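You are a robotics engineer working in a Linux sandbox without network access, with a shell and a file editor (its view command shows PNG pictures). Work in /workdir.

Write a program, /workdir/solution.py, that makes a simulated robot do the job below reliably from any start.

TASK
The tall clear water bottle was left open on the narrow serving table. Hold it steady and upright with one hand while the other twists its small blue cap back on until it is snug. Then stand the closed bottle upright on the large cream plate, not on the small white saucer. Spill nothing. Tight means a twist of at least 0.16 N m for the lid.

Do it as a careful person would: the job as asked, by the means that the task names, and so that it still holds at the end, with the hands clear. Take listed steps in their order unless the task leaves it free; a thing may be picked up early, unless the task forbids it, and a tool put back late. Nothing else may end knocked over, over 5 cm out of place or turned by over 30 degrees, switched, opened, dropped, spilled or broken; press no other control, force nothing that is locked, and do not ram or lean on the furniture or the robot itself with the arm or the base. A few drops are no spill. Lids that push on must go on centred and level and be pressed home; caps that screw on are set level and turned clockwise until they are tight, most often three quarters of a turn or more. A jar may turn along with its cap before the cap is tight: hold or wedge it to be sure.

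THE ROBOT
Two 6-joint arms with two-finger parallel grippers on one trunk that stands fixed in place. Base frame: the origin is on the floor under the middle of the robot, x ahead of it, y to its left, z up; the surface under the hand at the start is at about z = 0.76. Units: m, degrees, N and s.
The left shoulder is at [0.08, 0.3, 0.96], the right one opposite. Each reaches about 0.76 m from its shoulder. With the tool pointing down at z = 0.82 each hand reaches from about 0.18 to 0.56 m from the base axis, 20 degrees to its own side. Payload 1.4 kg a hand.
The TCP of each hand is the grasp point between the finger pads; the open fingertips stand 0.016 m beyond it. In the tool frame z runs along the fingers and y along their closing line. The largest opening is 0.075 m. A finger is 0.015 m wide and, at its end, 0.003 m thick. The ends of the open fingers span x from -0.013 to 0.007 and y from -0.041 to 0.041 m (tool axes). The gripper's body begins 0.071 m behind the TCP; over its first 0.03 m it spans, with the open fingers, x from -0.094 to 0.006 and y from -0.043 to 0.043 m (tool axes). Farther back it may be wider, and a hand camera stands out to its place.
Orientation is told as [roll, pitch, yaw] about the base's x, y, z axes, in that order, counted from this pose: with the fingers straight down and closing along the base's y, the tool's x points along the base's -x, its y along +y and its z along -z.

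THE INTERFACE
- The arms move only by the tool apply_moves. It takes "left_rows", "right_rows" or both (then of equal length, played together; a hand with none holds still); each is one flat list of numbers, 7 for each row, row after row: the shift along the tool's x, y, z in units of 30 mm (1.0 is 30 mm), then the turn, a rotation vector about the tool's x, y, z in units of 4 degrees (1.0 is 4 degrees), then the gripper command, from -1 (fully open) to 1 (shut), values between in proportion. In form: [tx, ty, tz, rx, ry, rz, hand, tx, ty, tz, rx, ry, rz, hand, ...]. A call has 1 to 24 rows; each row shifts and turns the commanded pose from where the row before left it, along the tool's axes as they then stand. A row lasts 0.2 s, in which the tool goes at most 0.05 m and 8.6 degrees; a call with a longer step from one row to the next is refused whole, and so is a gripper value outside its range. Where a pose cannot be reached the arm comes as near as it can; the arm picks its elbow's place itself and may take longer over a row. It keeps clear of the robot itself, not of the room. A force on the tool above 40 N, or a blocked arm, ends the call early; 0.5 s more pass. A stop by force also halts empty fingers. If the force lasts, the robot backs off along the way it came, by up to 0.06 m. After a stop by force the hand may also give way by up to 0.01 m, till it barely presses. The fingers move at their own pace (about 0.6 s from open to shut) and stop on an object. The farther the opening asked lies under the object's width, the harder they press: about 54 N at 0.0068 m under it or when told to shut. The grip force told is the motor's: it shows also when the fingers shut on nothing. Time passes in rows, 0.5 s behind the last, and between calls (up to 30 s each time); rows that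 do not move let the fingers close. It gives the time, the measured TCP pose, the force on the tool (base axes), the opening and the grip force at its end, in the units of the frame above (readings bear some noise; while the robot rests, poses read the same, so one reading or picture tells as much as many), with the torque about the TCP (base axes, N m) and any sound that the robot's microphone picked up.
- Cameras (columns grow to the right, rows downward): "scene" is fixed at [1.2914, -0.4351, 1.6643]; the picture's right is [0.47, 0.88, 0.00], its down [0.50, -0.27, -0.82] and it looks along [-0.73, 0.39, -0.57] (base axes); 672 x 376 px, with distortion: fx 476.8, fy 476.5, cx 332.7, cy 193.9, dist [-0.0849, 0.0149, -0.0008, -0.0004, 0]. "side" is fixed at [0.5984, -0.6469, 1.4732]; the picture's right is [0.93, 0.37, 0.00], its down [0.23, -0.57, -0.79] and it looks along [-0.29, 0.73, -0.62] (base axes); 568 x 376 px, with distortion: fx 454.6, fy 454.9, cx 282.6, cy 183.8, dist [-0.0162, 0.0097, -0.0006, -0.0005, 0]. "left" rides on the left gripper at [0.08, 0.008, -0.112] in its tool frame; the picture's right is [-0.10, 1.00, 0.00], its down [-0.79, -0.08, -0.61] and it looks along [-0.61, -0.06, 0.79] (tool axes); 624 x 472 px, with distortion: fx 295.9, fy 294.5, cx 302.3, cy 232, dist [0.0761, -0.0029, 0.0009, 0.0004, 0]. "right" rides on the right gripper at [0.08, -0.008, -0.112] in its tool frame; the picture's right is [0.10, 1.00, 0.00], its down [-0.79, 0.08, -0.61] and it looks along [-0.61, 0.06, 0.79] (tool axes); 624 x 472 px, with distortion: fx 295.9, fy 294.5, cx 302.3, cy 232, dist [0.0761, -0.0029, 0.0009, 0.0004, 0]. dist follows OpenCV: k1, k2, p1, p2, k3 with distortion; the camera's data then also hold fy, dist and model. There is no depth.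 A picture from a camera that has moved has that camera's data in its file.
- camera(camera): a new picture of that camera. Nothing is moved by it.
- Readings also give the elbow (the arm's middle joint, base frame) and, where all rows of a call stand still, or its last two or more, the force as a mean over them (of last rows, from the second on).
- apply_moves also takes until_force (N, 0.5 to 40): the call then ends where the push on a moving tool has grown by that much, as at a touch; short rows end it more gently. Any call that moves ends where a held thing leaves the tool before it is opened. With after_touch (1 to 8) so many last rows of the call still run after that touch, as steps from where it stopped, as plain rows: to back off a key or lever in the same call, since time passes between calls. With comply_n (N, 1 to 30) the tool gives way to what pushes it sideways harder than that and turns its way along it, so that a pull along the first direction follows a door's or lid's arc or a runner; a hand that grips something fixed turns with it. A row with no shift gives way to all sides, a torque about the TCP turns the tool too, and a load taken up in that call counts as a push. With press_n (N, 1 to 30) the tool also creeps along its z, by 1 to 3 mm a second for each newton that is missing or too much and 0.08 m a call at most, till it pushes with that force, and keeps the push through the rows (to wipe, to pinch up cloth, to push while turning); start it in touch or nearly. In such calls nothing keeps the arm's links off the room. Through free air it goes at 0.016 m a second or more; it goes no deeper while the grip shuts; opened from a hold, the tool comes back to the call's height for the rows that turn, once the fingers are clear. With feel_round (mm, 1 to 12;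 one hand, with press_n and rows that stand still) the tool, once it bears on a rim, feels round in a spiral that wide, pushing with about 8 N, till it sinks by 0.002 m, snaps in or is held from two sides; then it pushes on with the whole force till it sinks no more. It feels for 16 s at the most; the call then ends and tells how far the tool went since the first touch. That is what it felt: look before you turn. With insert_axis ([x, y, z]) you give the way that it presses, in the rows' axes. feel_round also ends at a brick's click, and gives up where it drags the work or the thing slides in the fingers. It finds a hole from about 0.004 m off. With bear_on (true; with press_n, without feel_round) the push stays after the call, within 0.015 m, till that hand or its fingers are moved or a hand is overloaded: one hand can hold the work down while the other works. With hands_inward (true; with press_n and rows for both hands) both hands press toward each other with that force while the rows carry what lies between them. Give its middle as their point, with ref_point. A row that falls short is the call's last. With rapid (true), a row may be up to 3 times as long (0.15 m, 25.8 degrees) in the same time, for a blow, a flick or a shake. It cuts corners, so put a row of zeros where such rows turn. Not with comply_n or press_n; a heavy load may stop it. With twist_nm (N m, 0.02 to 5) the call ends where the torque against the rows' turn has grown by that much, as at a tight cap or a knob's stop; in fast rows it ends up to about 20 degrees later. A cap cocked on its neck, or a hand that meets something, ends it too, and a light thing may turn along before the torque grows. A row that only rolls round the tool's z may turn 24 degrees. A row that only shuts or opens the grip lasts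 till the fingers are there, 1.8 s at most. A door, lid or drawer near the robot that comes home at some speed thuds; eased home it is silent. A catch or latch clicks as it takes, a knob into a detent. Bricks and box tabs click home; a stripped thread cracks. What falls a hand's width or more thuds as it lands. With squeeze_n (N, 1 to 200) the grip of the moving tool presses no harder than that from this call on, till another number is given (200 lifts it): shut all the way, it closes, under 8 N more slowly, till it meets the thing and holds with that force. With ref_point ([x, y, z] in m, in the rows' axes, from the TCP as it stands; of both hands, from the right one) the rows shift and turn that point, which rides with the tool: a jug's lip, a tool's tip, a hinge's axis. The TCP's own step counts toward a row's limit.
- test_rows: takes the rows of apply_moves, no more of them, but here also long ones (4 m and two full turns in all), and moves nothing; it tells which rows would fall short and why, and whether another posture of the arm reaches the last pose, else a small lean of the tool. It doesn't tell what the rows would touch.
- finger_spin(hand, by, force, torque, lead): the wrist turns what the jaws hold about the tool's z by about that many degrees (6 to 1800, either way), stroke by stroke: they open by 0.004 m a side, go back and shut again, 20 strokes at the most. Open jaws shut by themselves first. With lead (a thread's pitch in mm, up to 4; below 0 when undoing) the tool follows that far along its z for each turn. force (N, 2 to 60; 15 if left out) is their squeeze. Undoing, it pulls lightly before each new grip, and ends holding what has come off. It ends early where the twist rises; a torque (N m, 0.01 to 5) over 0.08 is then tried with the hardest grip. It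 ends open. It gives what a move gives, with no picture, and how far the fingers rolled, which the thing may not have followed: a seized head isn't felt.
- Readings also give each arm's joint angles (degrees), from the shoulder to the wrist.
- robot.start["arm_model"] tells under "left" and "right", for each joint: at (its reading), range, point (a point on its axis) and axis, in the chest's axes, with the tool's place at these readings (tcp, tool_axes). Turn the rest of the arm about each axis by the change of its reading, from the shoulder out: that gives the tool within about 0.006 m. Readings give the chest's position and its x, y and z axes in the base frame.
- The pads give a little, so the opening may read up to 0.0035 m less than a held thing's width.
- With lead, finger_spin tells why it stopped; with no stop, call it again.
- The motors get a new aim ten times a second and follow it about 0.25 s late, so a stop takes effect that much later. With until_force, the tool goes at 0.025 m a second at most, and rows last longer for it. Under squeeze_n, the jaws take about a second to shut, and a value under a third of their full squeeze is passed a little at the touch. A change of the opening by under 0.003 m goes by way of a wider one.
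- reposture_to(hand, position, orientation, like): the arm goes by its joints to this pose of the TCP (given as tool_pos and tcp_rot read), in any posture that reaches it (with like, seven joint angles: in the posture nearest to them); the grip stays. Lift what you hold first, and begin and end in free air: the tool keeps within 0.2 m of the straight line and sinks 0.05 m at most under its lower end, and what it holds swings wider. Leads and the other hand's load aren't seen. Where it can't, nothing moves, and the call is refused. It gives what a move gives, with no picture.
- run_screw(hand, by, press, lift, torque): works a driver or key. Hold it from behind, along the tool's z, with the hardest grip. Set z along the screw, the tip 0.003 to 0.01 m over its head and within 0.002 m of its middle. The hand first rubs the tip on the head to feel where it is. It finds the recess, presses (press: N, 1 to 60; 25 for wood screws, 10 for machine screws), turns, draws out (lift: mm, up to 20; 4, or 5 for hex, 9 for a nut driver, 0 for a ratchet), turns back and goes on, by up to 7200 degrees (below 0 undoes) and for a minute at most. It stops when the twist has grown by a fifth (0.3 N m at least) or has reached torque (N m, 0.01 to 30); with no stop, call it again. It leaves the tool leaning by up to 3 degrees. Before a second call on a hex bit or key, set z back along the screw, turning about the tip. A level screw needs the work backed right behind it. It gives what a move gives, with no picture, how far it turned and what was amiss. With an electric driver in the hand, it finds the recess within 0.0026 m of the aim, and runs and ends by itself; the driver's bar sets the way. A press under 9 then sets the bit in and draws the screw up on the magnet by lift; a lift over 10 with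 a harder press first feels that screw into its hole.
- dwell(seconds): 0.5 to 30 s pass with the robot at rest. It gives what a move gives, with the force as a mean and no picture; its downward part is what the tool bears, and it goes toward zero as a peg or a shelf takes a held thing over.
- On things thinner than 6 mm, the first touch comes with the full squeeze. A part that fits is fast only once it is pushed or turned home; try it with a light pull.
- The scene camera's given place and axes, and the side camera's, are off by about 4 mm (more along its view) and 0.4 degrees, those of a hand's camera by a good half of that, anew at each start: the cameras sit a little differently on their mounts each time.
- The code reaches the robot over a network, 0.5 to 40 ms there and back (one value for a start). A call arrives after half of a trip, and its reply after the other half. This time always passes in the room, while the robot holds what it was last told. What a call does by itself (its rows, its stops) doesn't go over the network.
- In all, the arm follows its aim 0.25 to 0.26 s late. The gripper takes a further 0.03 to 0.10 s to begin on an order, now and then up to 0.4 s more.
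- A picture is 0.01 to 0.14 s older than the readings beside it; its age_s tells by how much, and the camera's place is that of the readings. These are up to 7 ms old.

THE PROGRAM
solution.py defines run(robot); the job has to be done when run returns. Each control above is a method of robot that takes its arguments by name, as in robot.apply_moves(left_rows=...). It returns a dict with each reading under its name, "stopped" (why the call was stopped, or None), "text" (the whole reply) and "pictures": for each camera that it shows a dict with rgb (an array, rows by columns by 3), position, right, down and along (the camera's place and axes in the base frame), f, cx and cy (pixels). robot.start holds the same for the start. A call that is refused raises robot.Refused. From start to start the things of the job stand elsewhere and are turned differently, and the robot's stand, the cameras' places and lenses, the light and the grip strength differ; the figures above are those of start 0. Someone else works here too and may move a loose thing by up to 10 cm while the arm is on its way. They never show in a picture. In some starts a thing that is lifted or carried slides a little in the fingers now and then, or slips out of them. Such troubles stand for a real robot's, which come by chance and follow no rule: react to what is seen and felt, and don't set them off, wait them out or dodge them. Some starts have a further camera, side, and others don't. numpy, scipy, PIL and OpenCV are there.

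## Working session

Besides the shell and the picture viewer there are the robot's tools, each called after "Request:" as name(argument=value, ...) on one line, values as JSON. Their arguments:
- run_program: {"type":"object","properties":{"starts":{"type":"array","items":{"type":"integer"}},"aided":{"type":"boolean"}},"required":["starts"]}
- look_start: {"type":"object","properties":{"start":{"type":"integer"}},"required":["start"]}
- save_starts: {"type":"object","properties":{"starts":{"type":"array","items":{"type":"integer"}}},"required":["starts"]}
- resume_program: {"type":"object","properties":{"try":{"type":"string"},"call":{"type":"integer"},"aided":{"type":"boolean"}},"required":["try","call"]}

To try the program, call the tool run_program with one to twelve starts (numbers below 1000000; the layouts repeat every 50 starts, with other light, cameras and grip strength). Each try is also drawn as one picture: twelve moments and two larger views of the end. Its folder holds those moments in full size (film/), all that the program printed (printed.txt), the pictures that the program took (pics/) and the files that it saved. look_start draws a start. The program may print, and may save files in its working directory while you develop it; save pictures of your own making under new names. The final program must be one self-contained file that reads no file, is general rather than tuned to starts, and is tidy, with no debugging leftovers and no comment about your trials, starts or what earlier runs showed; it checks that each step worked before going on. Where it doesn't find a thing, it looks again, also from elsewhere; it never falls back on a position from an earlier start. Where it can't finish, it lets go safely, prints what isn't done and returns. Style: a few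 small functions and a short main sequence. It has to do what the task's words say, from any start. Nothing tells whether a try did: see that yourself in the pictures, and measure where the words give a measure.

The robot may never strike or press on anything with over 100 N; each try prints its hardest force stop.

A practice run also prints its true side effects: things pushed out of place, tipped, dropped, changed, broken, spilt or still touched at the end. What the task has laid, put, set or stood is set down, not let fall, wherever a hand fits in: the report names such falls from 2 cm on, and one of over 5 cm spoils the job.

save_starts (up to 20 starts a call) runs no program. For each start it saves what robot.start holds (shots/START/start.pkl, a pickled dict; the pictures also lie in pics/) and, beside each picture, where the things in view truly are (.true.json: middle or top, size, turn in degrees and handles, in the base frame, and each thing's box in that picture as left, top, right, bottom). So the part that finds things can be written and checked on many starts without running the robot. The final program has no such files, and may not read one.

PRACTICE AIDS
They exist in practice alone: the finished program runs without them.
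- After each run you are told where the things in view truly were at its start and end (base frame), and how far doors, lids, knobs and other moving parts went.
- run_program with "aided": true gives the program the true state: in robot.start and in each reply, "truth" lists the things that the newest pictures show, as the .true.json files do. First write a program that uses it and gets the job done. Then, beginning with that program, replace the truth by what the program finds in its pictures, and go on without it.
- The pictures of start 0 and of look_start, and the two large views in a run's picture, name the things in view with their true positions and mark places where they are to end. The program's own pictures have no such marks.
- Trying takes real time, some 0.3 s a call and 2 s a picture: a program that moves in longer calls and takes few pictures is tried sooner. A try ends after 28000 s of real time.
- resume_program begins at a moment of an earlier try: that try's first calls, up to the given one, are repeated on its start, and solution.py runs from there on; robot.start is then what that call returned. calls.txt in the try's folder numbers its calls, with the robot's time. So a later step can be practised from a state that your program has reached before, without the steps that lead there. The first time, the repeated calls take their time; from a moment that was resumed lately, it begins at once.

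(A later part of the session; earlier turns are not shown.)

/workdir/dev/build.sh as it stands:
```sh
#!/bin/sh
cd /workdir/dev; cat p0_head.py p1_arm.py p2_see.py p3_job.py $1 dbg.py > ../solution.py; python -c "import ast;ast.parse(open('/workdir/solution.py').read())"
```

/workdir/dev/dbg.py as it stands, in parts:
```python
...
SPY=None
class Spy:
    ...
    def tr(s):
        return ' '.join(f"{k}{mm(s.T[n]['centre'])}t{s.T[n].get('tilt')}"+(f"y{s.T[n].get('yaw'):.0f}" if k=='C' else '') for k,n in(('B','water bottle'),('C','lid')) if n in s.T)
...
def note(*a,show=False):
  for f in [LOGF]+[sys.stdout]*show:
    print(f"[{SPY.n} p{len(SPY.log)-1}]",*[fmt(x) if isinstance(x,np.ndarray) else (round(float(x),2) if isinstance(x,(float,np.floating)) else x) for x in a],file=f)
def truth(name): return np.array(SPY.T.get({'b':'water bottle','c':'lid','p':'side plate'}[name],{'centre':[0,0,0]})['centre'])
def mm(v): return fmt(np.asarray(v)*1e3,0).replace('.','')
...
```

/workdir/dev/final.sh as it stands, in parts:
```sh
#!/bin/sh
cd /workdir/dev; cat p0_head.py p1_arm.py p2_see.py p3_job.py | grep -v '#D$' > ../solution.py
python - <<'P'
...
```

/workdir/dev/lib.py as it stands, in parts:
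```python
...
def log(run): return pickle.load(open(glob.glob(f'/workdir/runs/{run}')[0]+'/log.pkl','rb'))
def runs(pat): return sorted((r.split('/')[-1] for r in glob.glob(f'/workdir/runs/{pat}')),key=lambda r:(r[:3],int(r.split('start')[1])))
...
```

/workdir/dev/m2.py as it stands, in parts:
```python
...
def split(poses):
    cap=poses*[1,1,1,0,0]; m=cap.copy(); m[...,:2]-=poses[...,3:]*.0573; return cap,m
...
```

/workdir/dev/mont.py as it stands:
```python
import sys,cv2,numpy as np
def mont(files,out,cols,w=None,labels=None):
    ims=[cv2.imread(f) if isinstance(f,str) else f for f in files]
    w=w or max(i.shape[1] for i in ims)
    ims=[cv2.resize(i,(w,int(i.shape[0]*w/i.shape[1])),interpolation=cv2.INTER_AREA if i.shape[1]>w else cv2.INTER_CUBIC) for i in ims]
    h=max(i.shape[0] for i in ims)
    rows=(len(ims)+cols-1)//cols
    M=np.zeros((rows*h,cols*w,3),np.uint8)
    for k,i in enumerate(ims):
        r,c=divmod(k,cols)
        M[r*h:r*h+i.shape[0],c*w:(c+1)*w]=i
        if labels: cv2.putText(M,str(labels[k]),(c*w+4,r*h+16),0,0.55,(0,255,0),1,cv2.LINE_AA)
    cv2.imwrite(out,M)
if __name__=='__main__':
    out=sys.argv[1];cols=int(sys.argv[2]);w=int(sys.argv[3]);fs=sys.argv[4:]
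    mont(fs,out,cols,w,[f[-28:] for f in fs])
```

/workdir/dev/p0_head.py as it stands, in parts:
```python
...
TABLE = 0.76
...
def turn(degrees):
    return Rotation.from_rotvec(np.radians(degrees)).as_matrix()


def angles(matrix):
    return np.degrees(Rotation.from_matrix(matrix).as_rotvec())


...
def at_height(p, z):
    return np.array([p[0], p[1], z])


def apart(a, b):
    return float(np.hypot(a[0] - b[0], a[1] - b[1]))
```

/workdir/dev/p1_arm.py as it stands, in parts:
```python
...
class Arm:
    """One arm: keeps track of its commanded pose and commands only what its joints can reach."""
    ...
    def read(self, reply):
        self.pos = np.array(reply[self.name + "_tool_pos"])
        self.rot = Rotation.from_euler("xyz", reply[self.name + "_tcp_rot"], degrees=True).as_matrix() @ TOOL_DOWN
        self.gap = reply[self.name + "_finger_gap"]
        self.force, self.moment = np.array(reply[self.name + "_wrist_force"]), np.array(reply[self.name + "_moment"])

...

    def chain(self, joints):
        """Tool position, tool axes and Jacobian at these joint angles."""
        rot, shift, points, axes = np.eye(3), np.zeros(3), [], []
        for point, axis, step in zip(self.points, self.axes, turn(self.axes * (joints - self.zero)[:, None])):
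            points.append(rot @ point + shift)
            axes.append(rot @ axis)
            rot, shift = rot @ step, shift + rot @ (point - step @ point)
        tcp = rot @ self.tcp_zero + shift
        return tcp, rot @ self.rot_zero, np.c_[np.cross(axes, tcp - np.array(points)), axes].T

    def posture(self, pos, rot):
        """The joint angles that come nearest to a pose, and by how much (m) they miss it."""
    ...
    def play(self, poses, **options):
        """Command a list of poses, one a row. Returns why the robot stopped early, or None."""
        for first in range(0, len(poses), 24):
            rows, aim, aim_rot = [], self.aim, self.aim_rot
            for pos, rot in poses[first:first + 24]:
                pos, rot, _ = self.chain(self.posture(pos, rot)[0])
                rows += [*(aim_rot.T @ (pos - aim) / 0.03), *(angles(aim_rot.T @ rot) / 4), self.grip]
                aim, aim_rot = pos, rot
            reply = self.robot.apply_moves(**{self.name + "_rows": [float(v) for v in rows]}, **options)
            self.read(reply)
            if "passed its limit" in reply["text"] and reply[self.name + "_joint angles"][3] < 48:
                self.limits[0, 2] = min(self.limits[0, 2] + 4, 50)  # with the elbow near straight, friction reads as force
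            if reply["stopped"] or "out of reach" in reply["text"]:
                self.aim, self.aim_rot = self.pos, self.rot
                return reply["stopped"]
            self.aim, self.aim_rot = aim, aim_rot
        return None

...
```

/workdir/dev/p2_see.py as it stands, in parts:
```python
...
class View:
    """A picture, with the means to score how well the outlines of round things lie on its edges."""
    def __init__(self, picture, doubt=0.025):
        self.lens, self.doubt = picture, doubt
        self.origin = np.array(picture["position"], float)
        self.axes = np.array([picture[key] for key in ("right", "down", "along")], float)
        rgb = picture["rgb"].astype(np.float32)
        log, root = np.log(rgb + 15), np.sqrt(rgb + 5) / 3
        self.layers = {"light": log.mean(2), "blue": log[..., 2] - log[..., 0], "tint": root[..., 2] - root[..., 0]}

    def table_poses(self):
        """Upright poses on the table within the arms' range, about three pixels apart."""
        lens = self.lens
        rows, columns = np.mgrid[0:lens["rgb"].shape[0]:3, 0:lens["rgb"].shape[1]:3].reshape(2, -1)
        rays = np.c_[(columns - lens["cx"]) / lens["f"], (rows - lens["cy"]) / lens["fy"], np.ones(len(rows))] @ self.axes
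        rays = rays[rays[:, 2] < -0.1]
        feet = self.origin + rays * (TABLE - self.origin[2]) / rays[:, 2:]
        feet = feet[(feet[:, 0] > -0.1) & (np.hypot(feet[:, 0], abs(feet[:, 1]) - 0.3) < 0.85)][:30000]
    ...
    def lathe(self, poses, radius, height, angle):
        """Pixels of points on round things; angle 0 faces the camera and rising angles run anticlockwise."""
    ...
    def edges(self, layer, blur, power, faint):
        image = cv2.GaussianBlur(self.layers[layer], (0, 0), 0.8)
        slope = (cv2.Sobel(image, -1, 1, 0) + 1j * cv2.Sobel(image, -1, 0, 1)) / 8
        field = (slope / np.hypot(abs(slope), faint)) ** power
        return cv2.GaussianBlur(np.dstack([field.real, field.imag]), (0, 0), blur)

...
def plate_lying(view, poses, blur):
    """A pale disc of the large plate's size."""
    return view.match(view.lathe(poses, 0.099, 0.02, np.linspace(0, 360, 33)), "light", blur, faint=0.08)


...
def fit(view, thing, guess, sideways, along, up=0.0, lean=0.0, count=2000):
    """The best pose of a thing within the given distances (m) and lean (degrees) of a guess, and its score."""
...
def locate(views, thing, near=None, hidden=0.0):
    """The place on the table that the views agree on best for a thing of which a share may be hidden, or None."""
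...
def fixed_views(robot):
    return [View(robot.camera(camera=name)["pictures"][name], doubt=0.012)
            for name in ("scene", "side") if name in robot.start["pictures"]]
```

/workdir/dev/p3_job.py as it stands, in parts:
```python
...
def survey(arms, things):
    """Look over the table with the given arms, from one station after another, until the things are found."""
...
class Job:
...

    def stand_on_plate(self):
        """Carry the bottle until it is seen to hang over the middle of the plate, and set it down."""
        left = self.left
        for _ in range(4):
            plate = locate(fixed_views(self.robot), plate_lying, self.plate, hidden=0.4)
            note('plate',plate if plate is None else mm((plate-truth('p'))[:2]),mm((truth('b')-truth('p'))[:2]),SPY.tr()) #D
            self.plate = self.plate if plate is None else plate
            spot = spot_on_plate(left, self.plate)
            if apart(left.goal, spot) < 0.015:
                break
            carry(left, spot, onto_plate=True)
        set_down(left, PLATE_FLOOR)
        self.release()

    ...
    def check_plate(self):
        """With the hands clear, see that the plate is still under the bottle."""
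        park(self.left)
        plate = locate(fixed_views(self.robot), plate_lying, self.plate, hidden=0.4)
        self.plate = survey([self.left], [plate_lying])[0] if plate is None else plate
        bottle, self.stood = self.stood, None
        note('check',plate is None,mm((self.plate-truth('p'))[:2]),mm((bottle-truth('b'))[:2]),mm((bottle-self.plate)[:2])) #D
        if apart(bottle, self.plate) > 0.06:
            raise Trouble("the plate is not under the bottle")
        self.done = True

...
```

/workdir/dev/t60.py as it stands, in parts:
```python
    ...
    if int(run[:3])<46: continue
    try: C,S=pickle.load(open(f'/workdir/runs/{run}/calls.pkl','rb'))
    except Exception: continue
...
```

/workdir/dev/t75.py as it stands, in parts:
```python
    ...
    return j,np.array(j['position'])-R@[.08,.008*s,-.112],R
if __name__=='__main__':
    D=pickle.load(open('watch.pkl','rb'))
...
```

View /workdir/dev/o.png

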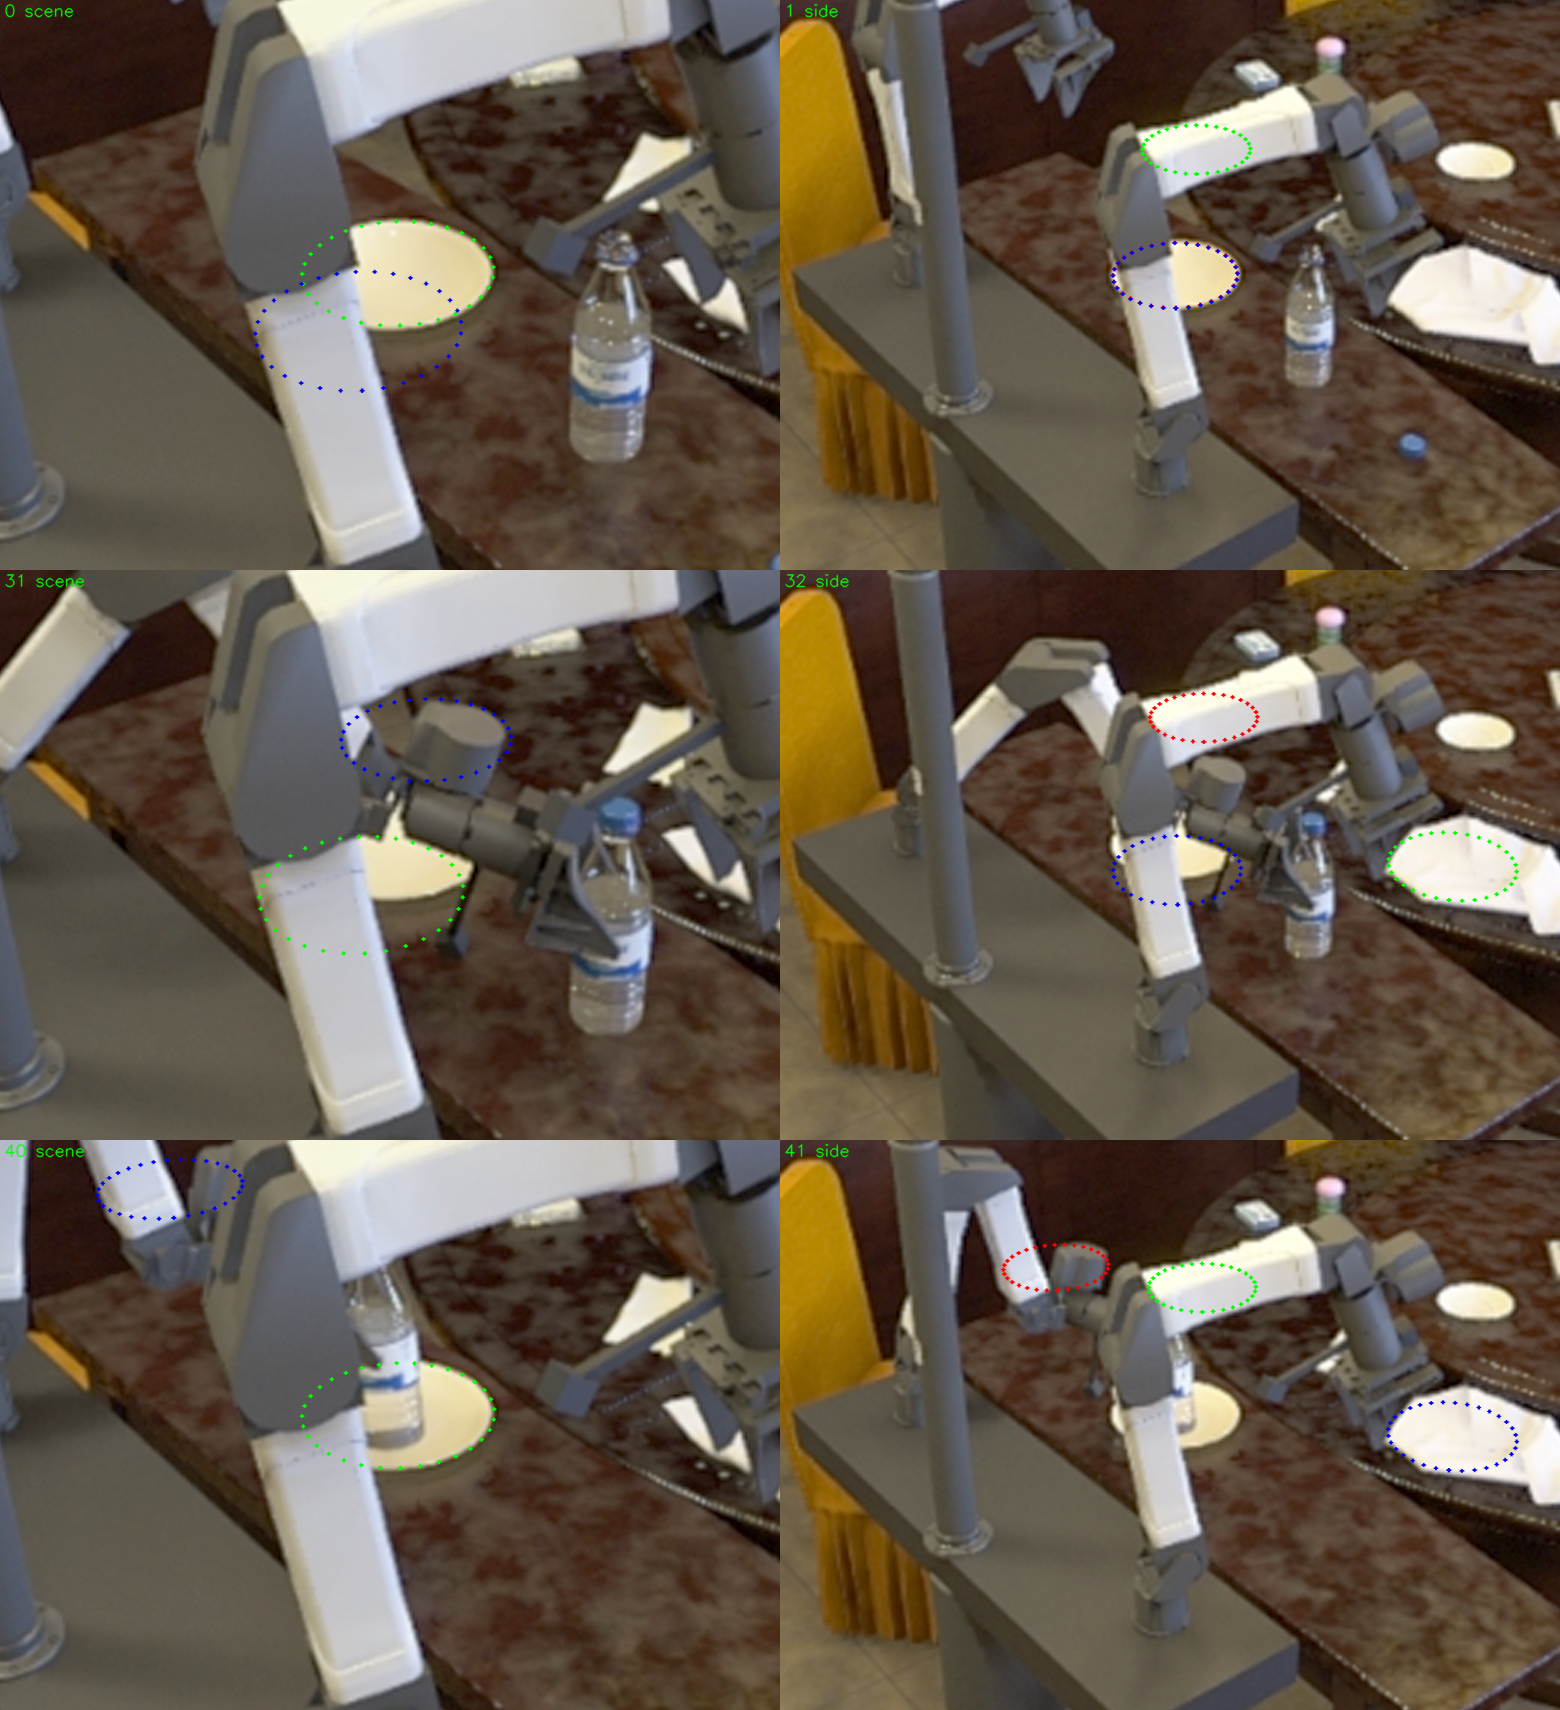

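```bash
cd /workdir/dev; cat > t99.py <<'E'
from lib import *
out=[]
for pre in ['054','055','056','057','059','060','061','062','064','065','067','069','070','071','078','081','082']:
  for run in runs(pre+'_*'):
    try: L=log(run)
    except Exception: continue
    i=0;k=0
    while i<len(L):
        who,cam,r=L[i]
        if who in('stand_on_plate','check_plate') and cam=='scene':
            g=[L[i]]+([L[i+1]] if i+1<len(L) and L[i+1][1]=='side' else [])
            if 'side plate' in r['T']:
                out.append(dict(run=run,i=i,who=who,k=k,P=np.array(r['T']['side plate']['centre']),pics=[x[2]['pictures'][x[1]] for x in g],rd={a:b for a,b in r.items() if a not in('pictures','T','reply','text','truth')})); k+=1
        i+=1
print(len(out),out[0]['rd'].keys())
pickle.dump(out,open('plates.pkl','wb'))
E
timeout 570 python t99.py; ls -la plates.pkl; python - <<'E'
import pickle
s=pickle.load(open('/workdir/runs/081_start6038/calls.pkl','rb'))[1]
import numpy as np
m=s['arm_model']['left']
for k in m: print(k,np.round(m[k],3).tolist())
print(s['chest position'],s['left_elbow'])
E
```

```text
541 dict_keys(['stopped', 'taken', 'n'])
-rw-r--r-- 1 agent agent 714357545 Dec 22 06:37 plates.pkl
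at [0.24, 26.59, 0.0, 93.46, 59.49, 89.58, -0.26]
range [[-148.0, 173.0], [-88.0, 118.0], [0.0, 0.0], [2.0, 175.0], [-88.0, 88.0], [2.0, 178.0], [-118.0, 118.0]]
point [[0.06, 0.3, -0.041], [0.08, 0.3, 0.0], [0.08, 0.3, 0.0], [0.198, 0.299, 0.236], [0.44, 0.298, 0.165], [0.48, 0.298, 0.092], [0.441, 0.298, 0.056]]
axis [[0.0, 0.0, -1.0], [0.004, 1.0, 0.0], [0.0, 0.0, 0.0], [0.004, 1.0, 0.0], [0.004, 1.0, 0.0], [1.0, -0.004, 0.008], [-0.008, 0.007, 1.0]]Traceback (most recent call last):
  File "<stdin>", line 5, in <module>
    return _wrapfunc(a, 'round', decimals=decimals, out=out)
    return _wrapit(obj, method, *args, **kwds)
    result = getattr(arr, method)(*args, **kwds)
numpy._core._exceptions._UFuncOutputCastingError: Cannot cast ufunc 'multiply' output from dtype('float64') to dtype('bool') with casting rule 'same_kind'
```

```bash
cd /workdir/dev; rm plates.pkl; cat > t99.py <<'E'
from lib import *
import types
class MView(View):
    mask=1
    def ignore(s,points,radius):
        poses=np.c_[points,np.zeros((len(points),2))]
        mask=np.ones(s.layers['light'].shape,np.float32)
        for pixel,p in zip(s.lathe(poses,0,0,[0])[:,0],points):
            cv2.circle(mask,(int(pixel.real),int(pixel.imag)),int(radius*s.lens['f']/np.linalg.norm(p-s.origin)),0,-1)
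        s.mask=mask[...,None]
    @lru_cache(4)
    def edges(s,*a): return View.edges.__wrapped__(s,*a)*s.mask
def skeleton(arm,joints):
    rot, shift, points = np.eye(3), np.zeros(3), []
    for point, step in zip(arm.points, turn(arm.axes * (joints - arm.zero)[:, None])):
        points.append(rot @ point + shift)
        rot, shift = rot @ step, shift + rot @ (point - step @ point)
    points.append(rot @ arm.tcp_zero + shift)
    return np.concatenate([np.linspace(a,b,10) for a,b in zip(points,points[1:])])
def looks(run):
    try: L=log(run); S=pickle.load(open(f'/workdir/runs/{run}/calls.pkl','rb'))[1]
    except Exception: return
    if 'arm_model' not in S: return
    arms=[Arm(types.SimpleNamespace(start=S),n) for n in('left','right')]; k=0
    for i,(who,cam,r) in enumerate(L):
        if who in('stand_on_plate','check_plate','see_plate') and cam=='scene' and 'side plate' in r['T']:
            g=[L[i]]+([L[i+1]] if i+1<len(L) and L[i+1][1]=='side' else [])
            sk=np.concatenate([skeleton(a,np.array(r['reply'][a.name+'_joint angles'])[[0,1,3,4,5,6]]) for a in arms])
            yield dict(run=run,i=i,who=who,k=k,P=at_height(r['T']['side plate']['centre'],TABLE),sk=sk),[x[2]['pictures'][x[1]] for x in g]; k+=1
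def near_sightings(view,P,most=3):
    poses=view.table_poses(); poses=poses[np.hypot(*(poses[:,:2]-P[:2]).T)<.2]; found=[]
    scores=plate_lying(view,poses,2) if len(poses) else []
    while len(poses) and len(found)<most:
        peak=poses[np.argmax(scores)]; size=np.linalg.norm(peak[:3]-view.origin)
        pose,score=fit(view,plate_lying,peak,.01*size,.03*size,.4*view.doubt,100*view.doubt,count=200)
        found.append((pose[:3]-P,score)); o=np.linalg.norm(poses-peak,axis=1)>.05; poses,scores=poses[o],scores[o]
    return found
if __name__=='__main__':
  part=int(sys.argv[1]); out=[]
  R=[r for pre in ['054','055','056','057','059','060','061','062','064','065','067','069','070','071','078','081','082'] for r in runs(pre+'_*')]
  for run in R[part::2]:
    for d,pics in looks(run):
        for rad in (0,.04,.05):
            d[rad]=[]
            for p in pics:
                v=MView(p,doubt=.012)
                if rad: v.ignore(d['sk'],rad)
                d[rad].append(near_sightings(v,d['P']))
        out.append(d)
    pickle.dump(out,open(f't99_{part}.pkl','wb'))
E
(timeout 570 python t99.py 0 & timeout 570 python t99.py 1; wait); ls -la t99_*.pkl
cat > t100.py <<'E'
import pickle,numpy as np
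D=sum([pickle.load(open(f't99_{i}.pkl','rb')) for i in(0,1)],[]); print(len(D))
for rad in(0,.04,.05):
  for name,sel in(('first',lambda d:d['k']==0),('later',lambda d:d['k']>0 and d['who']!='check_plate'),('check',lambda d:d['who']=='check_plate')):
    T=[];F=[]
    for d in filter(sel,D):
        for S in d[rad]:
            T.append(max([s for f,s in S if np.hypot(*f[:2])<.025] or [0])); F.append(max([s for f,s in S if .025<=np.hypot(*f[:2])<.17] or [0]))
    print(rad,name,len(T),'true',np.percentile(T,[1,5,10,25,50]).round(2),'false',np.percentile(F,[50,90,97,99,100]).round(2))
E
python t100.py
```

```text
-rw-r--r-- 1 agent agent 1154079 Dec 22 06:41 t99_0.pkl
-rw-r--r-- 1 agent agent 1097322 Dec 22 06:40 t99_1.pkl
541
0 first 326 true [0.   0.   0.55 0.8  0.96] false [0.28 0.39 0.52 0.65 0.98]
0 later 377 true [0.   0.49 0.58 0.7  0.82] false [0.3  0.38 0.43 0.56 0.97]
0 check 312 true [0.   0.54 0.72 0.84 0.87] false [0.29 0.4  0.44 0.54 0.88]
0.04 first 326 true [0.   0.05 0.45 0.77 0.96] false [0.26 0.37 0.41 0.82 0.98]
0.04 later 377 true [0.   0.45 0.57 0.68 0.81] false [0.28 0.35 0.41 0.52 0.97]
0.04 check 312 true [0.   0.46 0.72 0.84 0.87] false [0.28 0.39 0.42 0.54 0.88]
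0.05 first 326 true [0.   0.   0.39 0.75 0.96] false [0.26 0.36 0.4  0.62 0.98]
0.05 later 377 true [0.   0.4  0.55 0.66 0.78] false [0.27 0.34 0.42 0.55 0.97]
0.05 check 312 true [0.   0.42 0.71 0.83 0.87] false [0.28 0.39 0.42 0.54 0.88]
```

```bash
cd /workdir/dev; cat > t101.py <<'E'
import pickle,numpy as np
D=sum([pickle.load(open(f't99_{i}.pkl','rb')) for i in(0,1)],[])
def show(S): return ' '.join(f"{np.round(f[:2]*1e3).astype(int).tolist()}{s:.2f}" for f,s in S)
for d in D:
    F=max([s for S in d[0] for f,s in S if .025<=np.hypot(*f[:2])<.17] or [0]); T=max([s for S in d[0] for f,s in S if np.hypot(*f[:2])<.025] or [0])
    if F>.47 or T<.45:
        print(d['run'],d['i'],d['who'][:5],d['k'])
        for rad in(0,.04): print('    ',rad,' | '.join(show(S) for S in d[rad]))
E
python t101.py | cut -c1-200 | head -120
```

```text
054_start275 47 stand 0
     0 [21, 39]0.66 [-171, -118]0.43 [-73, -127]0.34
     0.04 [18, 34]0.54 [-193, -131]0.24 [-94, 87]0.15
054_start275 53 stand 1
     0 [23, 36]0.64 [-177, -136]0.43 [-73, -128]0.32
     0.04 [21, 38]0.54 [-192, -141]0.24 [-69, 43]0.16
054_start275 60 stand 2
     0 [8, 29]0.63 [25, -166]0.36 [-175, -132]0.45
     0.04 [17, 42]0.45 [-45, 61]0.15 [-84, 219]0.28
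059_start428 64 stand 0
     0 [31, 133]0.52 [140, -49]0.36 [-87, 145]0.33 | [-6, -2]0.94 [68, -132]0.28 [166, -116]0.36
     0.04 [139, -20]0.23 [122, -97]0.22 [33, 140]0.18 | [-6, -2]0.94 [68, -132]0.28 [166, -116]0.36
059_start428 76 stand 1
     0 [137, -53]0.36 [31, 132]0.48 [-89, 148]0.37 | [-7, 0]0.89 [-23, 35]0.26 [184, -89]0.36
     0.04 [138, -26]0.23 [120, -100]0.22 [-158, 144]0.19 | [-9, 1]0.83 [184, -89]0.36 [-22, 35]0.24
059_start428 79 check 2
     0 [-88, 145]0.41 [137, -54]0.34 [28, 130]0.49 | [-4, -2]0.85 [-11, 4]0.79 [116, -164]0.42
     0.04 [-101, 142]0.24 [140, -17]0.23 [119, -102]0.22 | [-4, -2]0.85 [-11, 4]0.79 [116, -164]0.42
061_start99 113 stand 0
     0 [-10, 1]0.97 [-26, 203]0.41 [120, 30]0.28 | [-1, 35]0.56 [58, 59]0.41 [60, 51]0.41
     0.04 [-10, 1]0.97 [-26, 203]0.41 [120, 30]0.28 | [1, 33]0.59 [60, 44]0.40 [59, 50]0.41
061_start99 132 check 2
     0 [-9, 0]0.89 [-25, 202]0.41 [129, 39]0.31 | [-4, -11]0.96 [76, 71]0.41 [13, 24]0.66
     0.04 [-9, 0]0.89 [-25, 202]0.41 [129, 39]0.31 | [-4, -11]0.96 [76, 71]0.41 [13, 24]0.66
061_start499 55 stand 0
     0 [9, -6]0.97 [-9, 106]0.28 [101, 137]0.28 | [-5, 27]0.97 [-96, -13]0.32 [103, 62]0.27
     0.04 [9, -6]0.97 [-9, 106]0.28 [101, 137]0.28 | [-5, 27]0.97 [-96, -13]0.32 [103, 62]0.27
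061_start499 63 stand 1
     0 [10, -7]0.97 [-11, 107]0.29 [102, 137]0.28 | [-6, 31]0.97 [-77, -40]0.31 [97, 152]0.34
     0.04 [10, -7]0.97 [-11, 107]0.29 [102, 137]0.28 | [-6, 31]0.97 [-77, -40]0.31 [97, 152]0.34
071_start6016 57 stand 1
     0 [-16, -22]0.36 [35, -14]0.47 [-153, -76]0.29 | [6, 2]0.69 [24, 99]0.36 [-48, -94]0.25
     0.04 [-1, -2]0.25 [-180, -22]0.19 [4, -8]0.23 | [6, 3]0.69 [24, 99]0.36 [-37, 113]0.21
081_start6038 31 stand 0
     0 [-77, -54]0.55 [33, -42]0.40 [168, 162]0.46 | [-31, -50]0.46 [-45, -15]0.48 [-29, -53]0.45
     0.04 [-90, 1]0.20 [-91, 123]0.22 [123, -101]0.18 | [-85, -13]0.24 [-91, -17]0.24 [-84, 138]0.32
082_start6099 88 stand 1
     0 [-5, 1]0.66 [86, 88]0.39 [-24, 112]0.34 | [0, -1]0.95 [19, 19]0.58 [93, 14]0.36
     0.04 [-7, 4]0.69 [90, 85]0.40 [-24, 112]0.34 | [0, -1]0.95 [19, 19]0.58 [93, 14]0.36
054_start276 54 stand 0
     0 [17, -25]0.43 [13, -26]0.43 [79, -142]0.32
     0.04 [0, -35]0.25 [-101, -2]0.24 [-81, -66]0.25
060_start440 29 stand 0
     0 [6, 5]0.97 [82, 125]0.23 [11, 12]0.81 | [9, 18]0.98 [71, -21]0.26 [9, 24]0.98
     0.04 [6, 5]0.97 [82, 125]0.23 [11, 12]0.81 | [9, 18]0.98 [71, -21]0.26 [9, 24]0.98
060_start440 44 check 2
     0 [11, 0]0.92 [95, 131]0.30 [76, 118]0.18 | [9, 32]0.87 [86, 153]0.31 [10, 14]0.88
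     0.04 [11, 0]0.92 [95, 131]0.30 [76, 118]0.18 | [9, 32]0.87 [86, 153]0.31 [10, 14]0.88
060_start448 45 stand 0
     0 [-13, -9]0.96 [4, -9]0.44 [-26, -6]0.50 | [-4, -7]0.96 [22, 114]0.28 [32, 65]0.27
     0.04 [-13, -9]0.96 [-51, 5]0.27 [4, -9]0.44 | [-4, -7]0.96 [22, 114]0.28 [32, 65]0.27
062_start249 54 stand 0
     0 [6, 2]0.88 [30, -181]0.24 [12, -108]0.18 | [8, 36]0.52 [-49, -36]0.38 [-65, 64]0.36
     0.04 [6, 2]0.88 [30, -181]0.24 [12, -108]0.18 | [9, 36]0.44 [-19, -74]0.23 [-105, 122]0.17
064_start99 55 stand 0
     0 [-8, -1]0.97 [-26, 204]0.41 [119, 26]0.27 | [16, 43]0.59 [32, 14]0.49 [83, 102]0.40
     0.04 [-8, -1]0.97 [-26, 204]0.41 [119, 26]0.27 | [4, 37]0.66 [28, 45]0.53 [60, 41]0.35
069_start440 59 check 2
     0 [11, 0]0.92 [94, 133]0.29 [74, 120]0.20 | [10, 30]0.88 [86, 146]0.33 [10, 17]0.89
     0.04 [11, 0]0.92 [94, 133]0.29 [74, 120]0.20 | [10, 30]0.88 [86, 146]0.33 [10, 17]0.89
071_start6021 48 stand 0
     0 [13, 38]0.63 [-88, 53]0.47 [26, -42]0.33 | [0, -5]0.92 [18, -13]0.49 [-3, -11]0.91
     0.04 [11, 34]0.59 [75, 24]0.29 [20, 31]0.43 | [0, -5]0.90 [21, -8]0.49 [-1, -8]0.90
071_start6021 63 stand 1
     0 [12, 34]0.56 [-93, 59]0.53 [-167, 87]0.37 | [-2, -8]0.88 [-3, -11]0.87 [5, -6]0.85
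     0.04 [11, 35]0.51 [-95, 65]0.34 [23, 35]0.39 | [1, -4]0.84 [4, 2]0.85 [16, -19]0.44
071_start6021 66 check 2
     0 [9, 34]0.54 [-93, 48]0.47 [-164, 81]0.38 | [0, -5]0.87 [-74, -104]0.37 [7, -1]0.85
     0.04 [9, 33]0.49 [-83, 77]0.34 [21, 177]0.30 | [3, 0]0.86 [7, -1]0.82 [-121, 26]0.31
078_start6025 64 stand 0
     0 [-9, -4]0.75 [-81, 116]0.31 [106, 14]0.28 | [-16, -30]0.88 [19, 7]0.59 [76, -24]0.50
     0.04 [-8, -5]0.75 [76, -13]0.28 [69, -143]0.26 | [-16, -30]0.88 [19, 7]0.59 [76, -24]0.50
081_start6033 37 stand 0
     0 [7, 2]0.94 [22, 0]0.49 [56, 19]0.27 | [55, 68]0.55 [-1, -4]0.61 [1, -14]0.61
     0.04 [7, 2]0.94 [22, 0]0.49 [56, 19]0.27 | [56, 72]0.55 [-5, 19]0.56 [58, 60]0.52
081_start6033 56 check 2
     0 [7, 2]0.93 [23, 1]0.46 [119, 42]0.24 | [-7, 9]0.95 [59, 68]0.55 [-1, -3]0.93
     0.04 [7, 2]0.93 [23, 1]0.46 [119, 42]0.24 | [-7, 9]0.95 [59, 68]0.55 [-1, -3]0.93
081_start6043 47 stand 1
     0 [-1, 4]0.86 [36, 175]0.24 [38, 104]0.23 | [-2, 3]0.88 [12, -5]0.64 [-13, -28]0.50
     0.04 [-1, 4]0.85 [36, 175]0.24 [38, 104]0.23 | [-2, 3]0.88 [12, -5]0.64 [-13, -28]0.50
082_start6103 43 stand 0
     0 [155, 46]0.35 [-20, -149]0.32 [64, -121]0.30 | [-160, 21]0.36 [-63, 17]0.31 [153, 7]0.31
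     0.04 [162, 66]0.18 [-62, -122]0.18 [-162, -97]0.19 | [77, -87]0.27 [17, 8]0.19 [132, -108]0.23
082_start6103 55 stand 1
     0 [-22, -150]0.33 [158, 27]0.35 [64, -121]0.29 | [-154, 44]0.37 [-60, 16]0.42 [-2, 3]0.35
     0.04 [161, 66]0.18 [-62, -122]0.17 [-159, -97]0.23 | [76, -90]0.27 [-46, 20]0.21 [-195, 23]0.20
082_start6103 58 check 2
     0 [157, 28]0.34 [-32, -146]0.34 [60, -125]0.29 | [-156, 44]0.37 [-61, 14]0.40 [17, 82]0.37
     0.04 [159, 63]0.18 [-62, -123]0.16 [-158, -95]0.24 | [78, -84]0.28 [148, 144]0.31 [17, 33]0.20
```

```bash
cd /workdir/dev; cat > t102.py <<'E'
import pickle,numpy as np
D=sum([pickle.load(open(f't99_{i}.pkl','rb')) for i in(0,1)],[])
for rad in (0,.04):
  print('rad',rad)
  B=[max(S,key=lambda x:x[1]) for d in D for S in d[rad] if S]
  e=np.array([np.hypot(*f[:2])*1e3 for f,s in B]); s=np.array([s for f,s in B])
  for a,b in((0,.4),(.4,.45),(.45,.5),(.5,.55),(.55,.65),(.65,.77),(.77,.9),(.9,2)):
    m=(s>=a)&(s<b); print(a,b,m.sum(),np.percentile(e[m],[50,80,95,100]).round(0) if m.any() else '')
import glob,re
E=[]
for run in sorted({d['run'] for d in D}):
    l=next((l for l in open(f'../runs/{run}/notes.txt') if '] survey' in l),None)
    if l: E.append(np.hypot(*eval(l.split()[-1])))
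print('survey',np.percentile(E,[50,80,95,100]))
E
python t102.py
```

```text
rad 0
0 0.4 21 [159. 167. 215. 215.]
0.4 0.45 15 [37. 62. 83. 89.]
0.45 0.5 16 [ 10.  48. 133. 136.]
0.5 0.55 18 [ 13.  30. 100. 137.]
0.55 0.65 63 [ 9. 12. 36. 46.]
0.65 0.77 118 [ 8. 11. 14. 44.]
0.77 0.9 419 [ 7. 10. 15. 34.]
0.9 2 345 [ 7. 11. 16. 32.]
rad 0.04
0 0.4 45 [125. 185. 213. 219.]
0.4 0.45 11 [ 8. 24. 42. 46.]
0.45 0.5 18 [ 8. 13. 24. 34.]
0.5 0.55 19 [10. 19. 39. 44.]
0.55 0.65 55 [ 8. 12. 20. 35.]
0.65 0.77 121 [ 7. 11. 14. 37.]
0.77 0.9 418 [ 7. 10. 15. 34.]
0.9 2 328 [ 6. 11. 16. 32.]
survey [ 5.09901951  8.96649456 14.20969242 18.02775638]
```

```bash
cd /workdir/dev; python - <<'E'
def edit(f,pairs):
    s=open(f).read()
    for a,b in pairs:
        assert s.count(a)==1,(a,s.count(a))
        s=s.replace(a,b)
    open(f,'w').write(s)
edit('p1_arm.py',[('''    def chain(self, joints):
        """Tool position, tool axes and Jacobian at these joint angles."""
''','''    def links(self, joints):
        """The places of the joints and of the tool, the joints' axes and the tool's axes at these joint angles."""
'''),('''        tcp = rot @ self.tcp_zero + shift
        return tcp, rot @ self.rot_zero, np.c_[np.cross(axes, tcp - np.array(points)), axes].T
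''','''        return np.array(points + [rot @ self.tcp_zero + shift]), axes, rot @ self.rot_zero

    def chain(self, joints):
        """Tool position, tool axes and Jacobian at these joint angles."""
        points, axes, rot = self.links(joints)
        return points[-1], rot, np.c_[np.cross(axes, points[-1] - points[:-1]), axes].T

    def skeleton(self):
        """Points along the arm as it stands."""
        points = self.links(self.posture(self.pos, self.rot)[0])[0]
        return np.linspace(points[:-1], points[1:], 10).reshape(-1, 3)
''')])
edit('p2_see.py',[('''"tint": root[..., 2] - root[..., 0]}
''','''"tint": root[..., 2] - root[..., 0]}
        self.mask = np.ones(rgb.shape[:2], np.float32)

    def ignore(self, points, radius):
        """Disregard the edges that are seen on balls round these points."""
        for point, pixel in zip(points, self.lathe(points @ np.eye(3, 5), 0, 0, [0])[:, 0]):
            size = radius * self.lens["f"] / np.linalg.norm(point - self.origin)
            cv2.circle(self.mask, (int(pixel.real), int(pixel.imag)), int(size), 0, -1)
'''),("field = (slope / np.hypot(abs(slope), faint)) ** power","field = self.mask * (slope / np.hypot(abs(slope), faint)) ** power")])
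edit('p3_job.py',[('''    def stand_on_plate(self):''','''    def follow_plate(self):
        """Look past the arms with the fixed cameras and mend the plate's place. Tells whether it is seen."""
        views = fixed_views(self.robot)
        for view in views:
            view.ignore(np.r_[self.left.skeleton(), self.right.skeleton()], 0.04)
        plate = locate(views, plate_lying, self.plate, hidden=0.5)
        note('plate',plate if plate is None else mm((plate-truth('p'))[:2]),mm((truth('b')-truth('p'))[:2]),SPY.tr(),show=bool(plate is None or apart(plate,truth('p'))>.025)) #D
        if plate is not None:
            self.plate = plate if apart(plate, self.plate) > 0.04 else (plate + self.plate) / 2
        return plate is not None

    def stand_on_plate(self):'''),
('''            plate = locate(fixed_views(self.robot), plate_lying, self.plate, hidden=0.4)
            note('plate',plate if plate is None else mm((plate-truth('p'))[:2]),mm((truth('b')-truth('p'))[:2]),SPY.tr()) #D
            self.plate = self.plate if plate is None else plate
''','''            self.follow_plate()
'''),
('''        plate = locate(fixed_views(self.robot), plate_lying, self.plate, hidden=0.4)
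        self.plate = survey([self.left], [plate_lying])[0] if plate is None else plate
''','''        if not self.follow_plate():
            self.plate = survey([self.left], [plate_lying])[0]
'''),("note('check',plate is None,","note('check',")])
E
cat > t103.py <<'E'
from lib import *
import types
out=[]
for pre in sys.argv[1:]:
 for run in runs(pre+'_*'):
    L=log(run); S=pickle.load(open(f'/workdir/runs/{run}/calls.pkl','rb'))[1]
    arms=[Arm(types.SimpleNamespace(start=S),n) for n in('left','right')]; o=[]
    for i,(who,cam,r) in enumerate(L):
        if who in('stand_on_plate','check_plate','follow_plate') and cam=='scene':
            V=[View(x[2]['pictures'][x[1]],doubt=.012) for x in [L[i]]+([L[i+1]] if L[i+1][1]=='side' else [])]
            for a in arms: a.read(r['reply'])
            for v in V: v.ignore(np.r_[arms[0].skeleton(),arms[1].skeleton()],.04)
            P=at_height(r['T']['side plate']['centre'],TABLE)
            o.append('/'.join('-' if p is None else str(round(apart(p,P)*1e3)) for p in [locate(W,plate_lying,P+[.06,.04,0],hidden=.5) for W in (V,V[:1],V[1:])]))
            if run=='081_start6038' and i==31: mont([(v.lens['rgb'][:,:,::-1]*(.5+.5*v.mask[...,None])).astype(np.uint8) for v in V],'o.png',2,800,['a','b'])
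    print(run,*o)
E
timeout 550 python t103.py 081 082
```

```text
081_start6032 4/3/7 4/3/6 1/4/9 4/5/7
081_start6033 7/7/23 2/10/5 6/8/12
081_start6034 11/20/2 6/24/3 11/20/3
081_start6035 9/18/4 11/17/5 7/12/5
081_start6036 4/-/4 5/-/5 2/6/3
081_start6037 4/1/9 5/4/6 4/0/9
081_start6038 -/-/- 6/6/- 5/8/- 4/-/- 5/7/- -/-/-
081_start6039 5/3/7 4/3/7 6/4/8
081_start6040 16/18/21 8/19/2 6/16/9
081_start6041 4/2/10 4/1/8 4/1/8
081_start6042 6/8/7 6/8/8 6/9/7 7/10/7
081_start6043 5/4/11 4/4/4 2/4/0
082_start6044 6/9/3 5/7/4 9/11/6 5/6/4
082_start6045 3/7/6 3/8/7 3/6/5
082_start6047 5/8/9 4/8/6 6/11/8
082_start6048 14/14/- 11/11/11 9/10/5 8/12/2
082_start6051 2/2/8 3/2/6 3/2/5
082_start6053 6/9/4 12/9/15 7/9/5
082_start6063 3/3/- 5/5/- 3/3/-
082_start6074 17/17/- 8/15/8 4/14/9
082_start6078 15/15/- 15/15/- 14/14/-
082_start6096 7/11/2 8/10/6 11/13/8
082_start6099 7/7/22 1/7/1 3/7/2
082_start6103 -/-/- -/-/- -/-/-
```

View /workdir/dev/o.png

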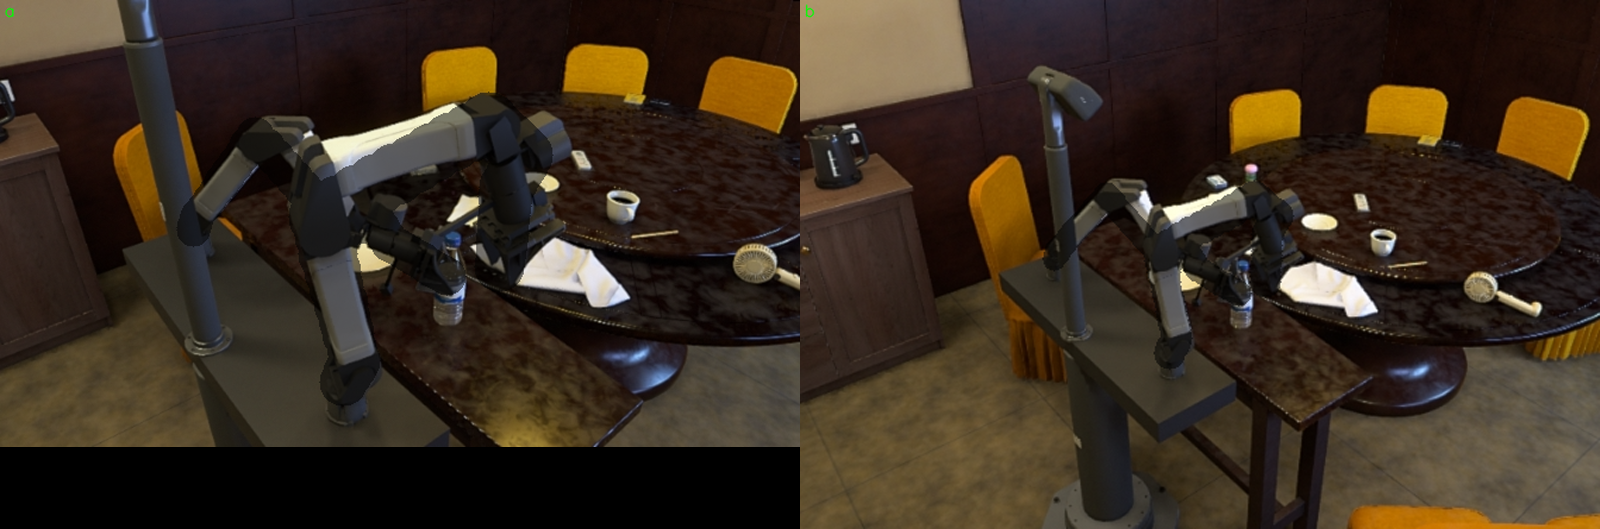

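```bash
cd /workdir/dev; ./build.sh x_moved.py; cat x_moved.py
```

```text
NOSIDE=True
real_look=Job.look_round
def look_round(self):
    b=real_look(self)
    if not hasattr(self,'bent'):
        self.bent=True
        rng=np.random.default_rng(int(self.robot.start['pictures']['scene']['rgb'].sum())%100000)
        d=[rng.uniform(.04,.1)*heading(rng.uniform(0,360)) for _ in range(3)]
        note('FAKE',mm(d[0]),mm(d[1]),mm(d[2]),show=True)
        self.cap=self.cap+d[1]; self.plate=self.plate+d[2]; self.fake=d
        b=b+d[0]
    return b
Job.look_round=look_round
run0=run
def run(robot):
    if NOSIDE: robot.start['pictures'].pop('side',None)
    run0(robot)
```

Request:
run_program(starts=[6038,6088,6121,6116,6125,6126], aided=true)

```text
start 6038: the program ran to its end; ended at 349 s after 290 calls; force stops 0; side effects: none; picture: runs/083_start6038/film.png
truly, at the start (base frame, m): water bottle middle [0.433, -0.15, 0.866], turned -57.0 degrees; side plate middle [0.436, 0.168, 0.77], turned 101.0 degrees; lid middle [0.43, -0.364, 0.766], turned -90.0 degrees; cloth napkin middle [0.773, -0.201, 0.768]
truly, at the end (base frame, m): water bottle middle [0.455, 0.18, 0.873], turned 1.0 degrees; side plate middle [0.436, 0.168, 0.77], turned 101.0 degrees; lid middle [0.455, 0.18, 0.976], turned 91.0 degrees
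[19 p5] FAKE [-1,49,0] [-65,-13,0] [-48,-4,0]
[23 p7] hover left [3,-48,0] B[433,-150,866]t0 C[430,-364,766]t0y-90
[45 p13] cap elsewhere [-19,-0]
[93 p22] SEATED after 1 want [0.8,0.0] B[434,-150,867]t0 C[435,-150,973]t0y-57
The cap is tight after 275 degrees, with 0.44 N m at the wrist.
[170 p35] plate None [-3,-320] B[433,-152,867]t1 C[434,-154,970]t1y31
[171 p35] TEXT bear ['stopped in row 8 (left hand): the held thing left the tool; ']
[172 p35] SLID 87 28.0 B[415,-127,868]t6 C[421,-135,971]t6y30
Trouble: the bottle slipped in the hand
[199 p41] plate None [-28,-284] B[408,-116,867]t0 C[408,-116,970]t0y27
[229 p57] plate None [20,4] B[456,172,908]t4 C[455,164,1011]t4y89
[239 p59] plate None [19,12] B[455,180,873]t0 C[455,180,976]t0y91
Trouble: not everything was found on the table
[255 p67] plate None [19,12] B[455,180,873]t0 C[455,180,976]t0y91
Trouble: not everything was found on the table
[271 p75] plate None [19,12] B[455,180,873]t0 C[455,180,976]t0y91
Trouble: not everything was found on the table
Done: the closed bottle stands on the plate.

start 6088: the program ran to its end; ended at 241 s after 191 calls; force stops 0; side effects: none; picture: runs/083_start6088/film.png
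truly, at the start (base frame, m): water bottle middle [0.433, -0.15, 0.866], turned -57.0 degrees; side plate middle [0.436, 0.168, 0.77], turned 101.0 degrees; lid middle [0.43, -0.364, 0.766], turned -90.0 degrees; cloth napkin middle [0.773, -0.201, 0.768]
truly, at the end (base frame, m): water bottle middle [0.445, 0.197, 0.873], turned 9.0 degrees; side plate middle [0.436, 0.168, 0.77], turned 101.0 degrees; lid middle [0.445, 0.197, 0.976], turned 99.0 degrees
[19 p5] FAKE [18,-74,0] [29,-88,0] [-67,65,0]
[49 p12] cap elsewhere [-5,-2]
[104 p22] SEATED after 2 want [-0.2,0.0] B[434,-151,867]t0 C[434,-151,973]t0y-57
The cap is tight after 275 degrees, with 0.46 N m at the wrist.
Done: the closed bottle stands on the plate.

start 6121: the program ran to its end; ended at 336 s after 279 calls; force stops 0; side effects: none; picture: runs/083_start6121/film.png
truly, at the start (base frame, m): water bottle middle [0.505, -0.244, 0.866], turned -79.0 degrees; side plate middle [0.669, 0.359, 0.77], turned 48.0 degrees; lid middle [0.63, -0.28, 0.766], turned -90.0 degrees
truly, at the end (base frame, m): water bottle middle [0.672, 0.367, 0.873], turned -37.0 degrees; side plate middle [0.669, 0.359, 0.77], turned 48.0 degrees; lid middle [0.672, 0.367, 0.976], turned 57.0 degrees
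[19 p5] FAKE [55,17,0] [-44,18,0] [-49,-47,0]
[23 p7] hover right [-71,-3,0] B[505,-244,866]t0 C[630,-280,766]t0y-90
[80 p23] cap elsewhere [-11,4]
[149 p37] SEATED after 6 want [0.8,-0.5] B[542,-139,867]t1 C[541,-137,973]t1y-80
The cap is tight after 269 degrees, with 0.55 N m at the wrist.
Done: the closed bottle stands on the plate.

start 6116: the program ran to its end; ended at 306 s after 244 calls; force stops 0; side effects: none; picture: runs/083_start6116/film.png
truly, at the start (base frame, m): water bottle middle [0.409, -0.434, 0.866], turned -38.0 degrees; side plate middle [0.55, 0.225, 0.77], turned -83.0 degrees; lid middle [0.53, -0.494, 0.766], turned -90.0 degrees
truly, at the end (base frame, m): water bottle middle [0.565, 0.216, 0.873], turned 41.0 degrees; side plate middle [0.55, 0.225, 0.77], turned -83.0 degrees; lid middle [0.565, 0.216, 0.976], turned 80.0 degrees
[19 p5] FAKE [29,-83,0] [30,83,0] [-4,57,0]
[23 p7] hover right [-29,81,0] B[409,-434,866]t0 C[530,-494,766]t0y-90
[83 p25] cap elsewhere [-0,2]
[132 p34] SEATED after 1 want [0.8,0.0] B[439,-194,867]t0 C[439,-194,973]t0y-52
The cap is tight after 274 degrees, with 0.46 N m at the wrist.
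Done: the closed bottle stands on the plate.

start 6125: the program ran to its end; ended at 303 s after 234 calls; force stops 0; side effects: none; picture: runs/083_start6125/film.png
truly, at the start (base frame, m): water bottle middle [0.549, -0.29, 0.866], turned -70.0 degrees; side plate middle [0.41, 0.31, 0.77], turned -177.0 degrees; lid middle [0.48, -0.347, 0.766], turned -90.0 degrees; cloth napkin middle [0.823, -0.301, 0.768]
truly, at the end (base frame, m): water bottle middle [0.424, 0.313, 0.873], turned 46.0 degrees; side plate middle [0.41, 0.31, 0.77], turned -177.0 degrees; lid middle [0.424, 0.313, 0.976], turned 115.0 degrees
[19 p5] FAKE [72,48,0] [-14,99,0] [-43,-77,0]
[23 p7] hover right [-63,-38,0] B[549,-290,866]t0 C[480,-347,766]t0y-90
[79 p24] cap elsewhere [-7,1]
[133 p35] SEATED after 3 want [-0.2,-0.2] B[452,-133,867]t1 C[451,-132,973]t1y-55
The cap is tight after 272 degrees, with 0.50 N m at the wrist.
[198 p48] watch 0.74 9.3 0.0 true 7.5
Done: the closed bottle stands on the plate.

start 6126: the program ran to its end; ended at 319 s after 252 calls; force stops 0; side effects: none; picture: runs/083_start6126/film.png
truly, at the start (base frame, m): water bottle middle [0.37, -0.515, 0.866], turned -73.0 degrees; side plate middle [0.495, 0.108, 0.77], turned 55.0 degrees; lid middle [0.48, -0.567, 0.766], turned -90.0 degrees
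truly, at the end (base frame, m): water bottle middle [0.486, 0.09, 0.873], turned -6.0 degrees; side plate middle [0.495, 0.108, 0.77], turned 55.0 degrees; lid middle [0.486, 0.09, 0.976], turned 77.0 degrees
[19 p5] FAKE [-47,9,0] [33,-27,0] [4,94,0]
[96 p28] cap elsewhere [2,-10]
[155 p39] SEATED after 3 want [-0.8,0.0] B[403,-222,867]t0 C[403,-222,973]t0y-43
The cap is tight after 269 degrees, with 0.42 N m at the wrist.
[207 p49] plate None [-91,-330] B[404,-222,867]t2 C[405,-220,971]t2y46
Done: the closed bottle stands on the plate.
```

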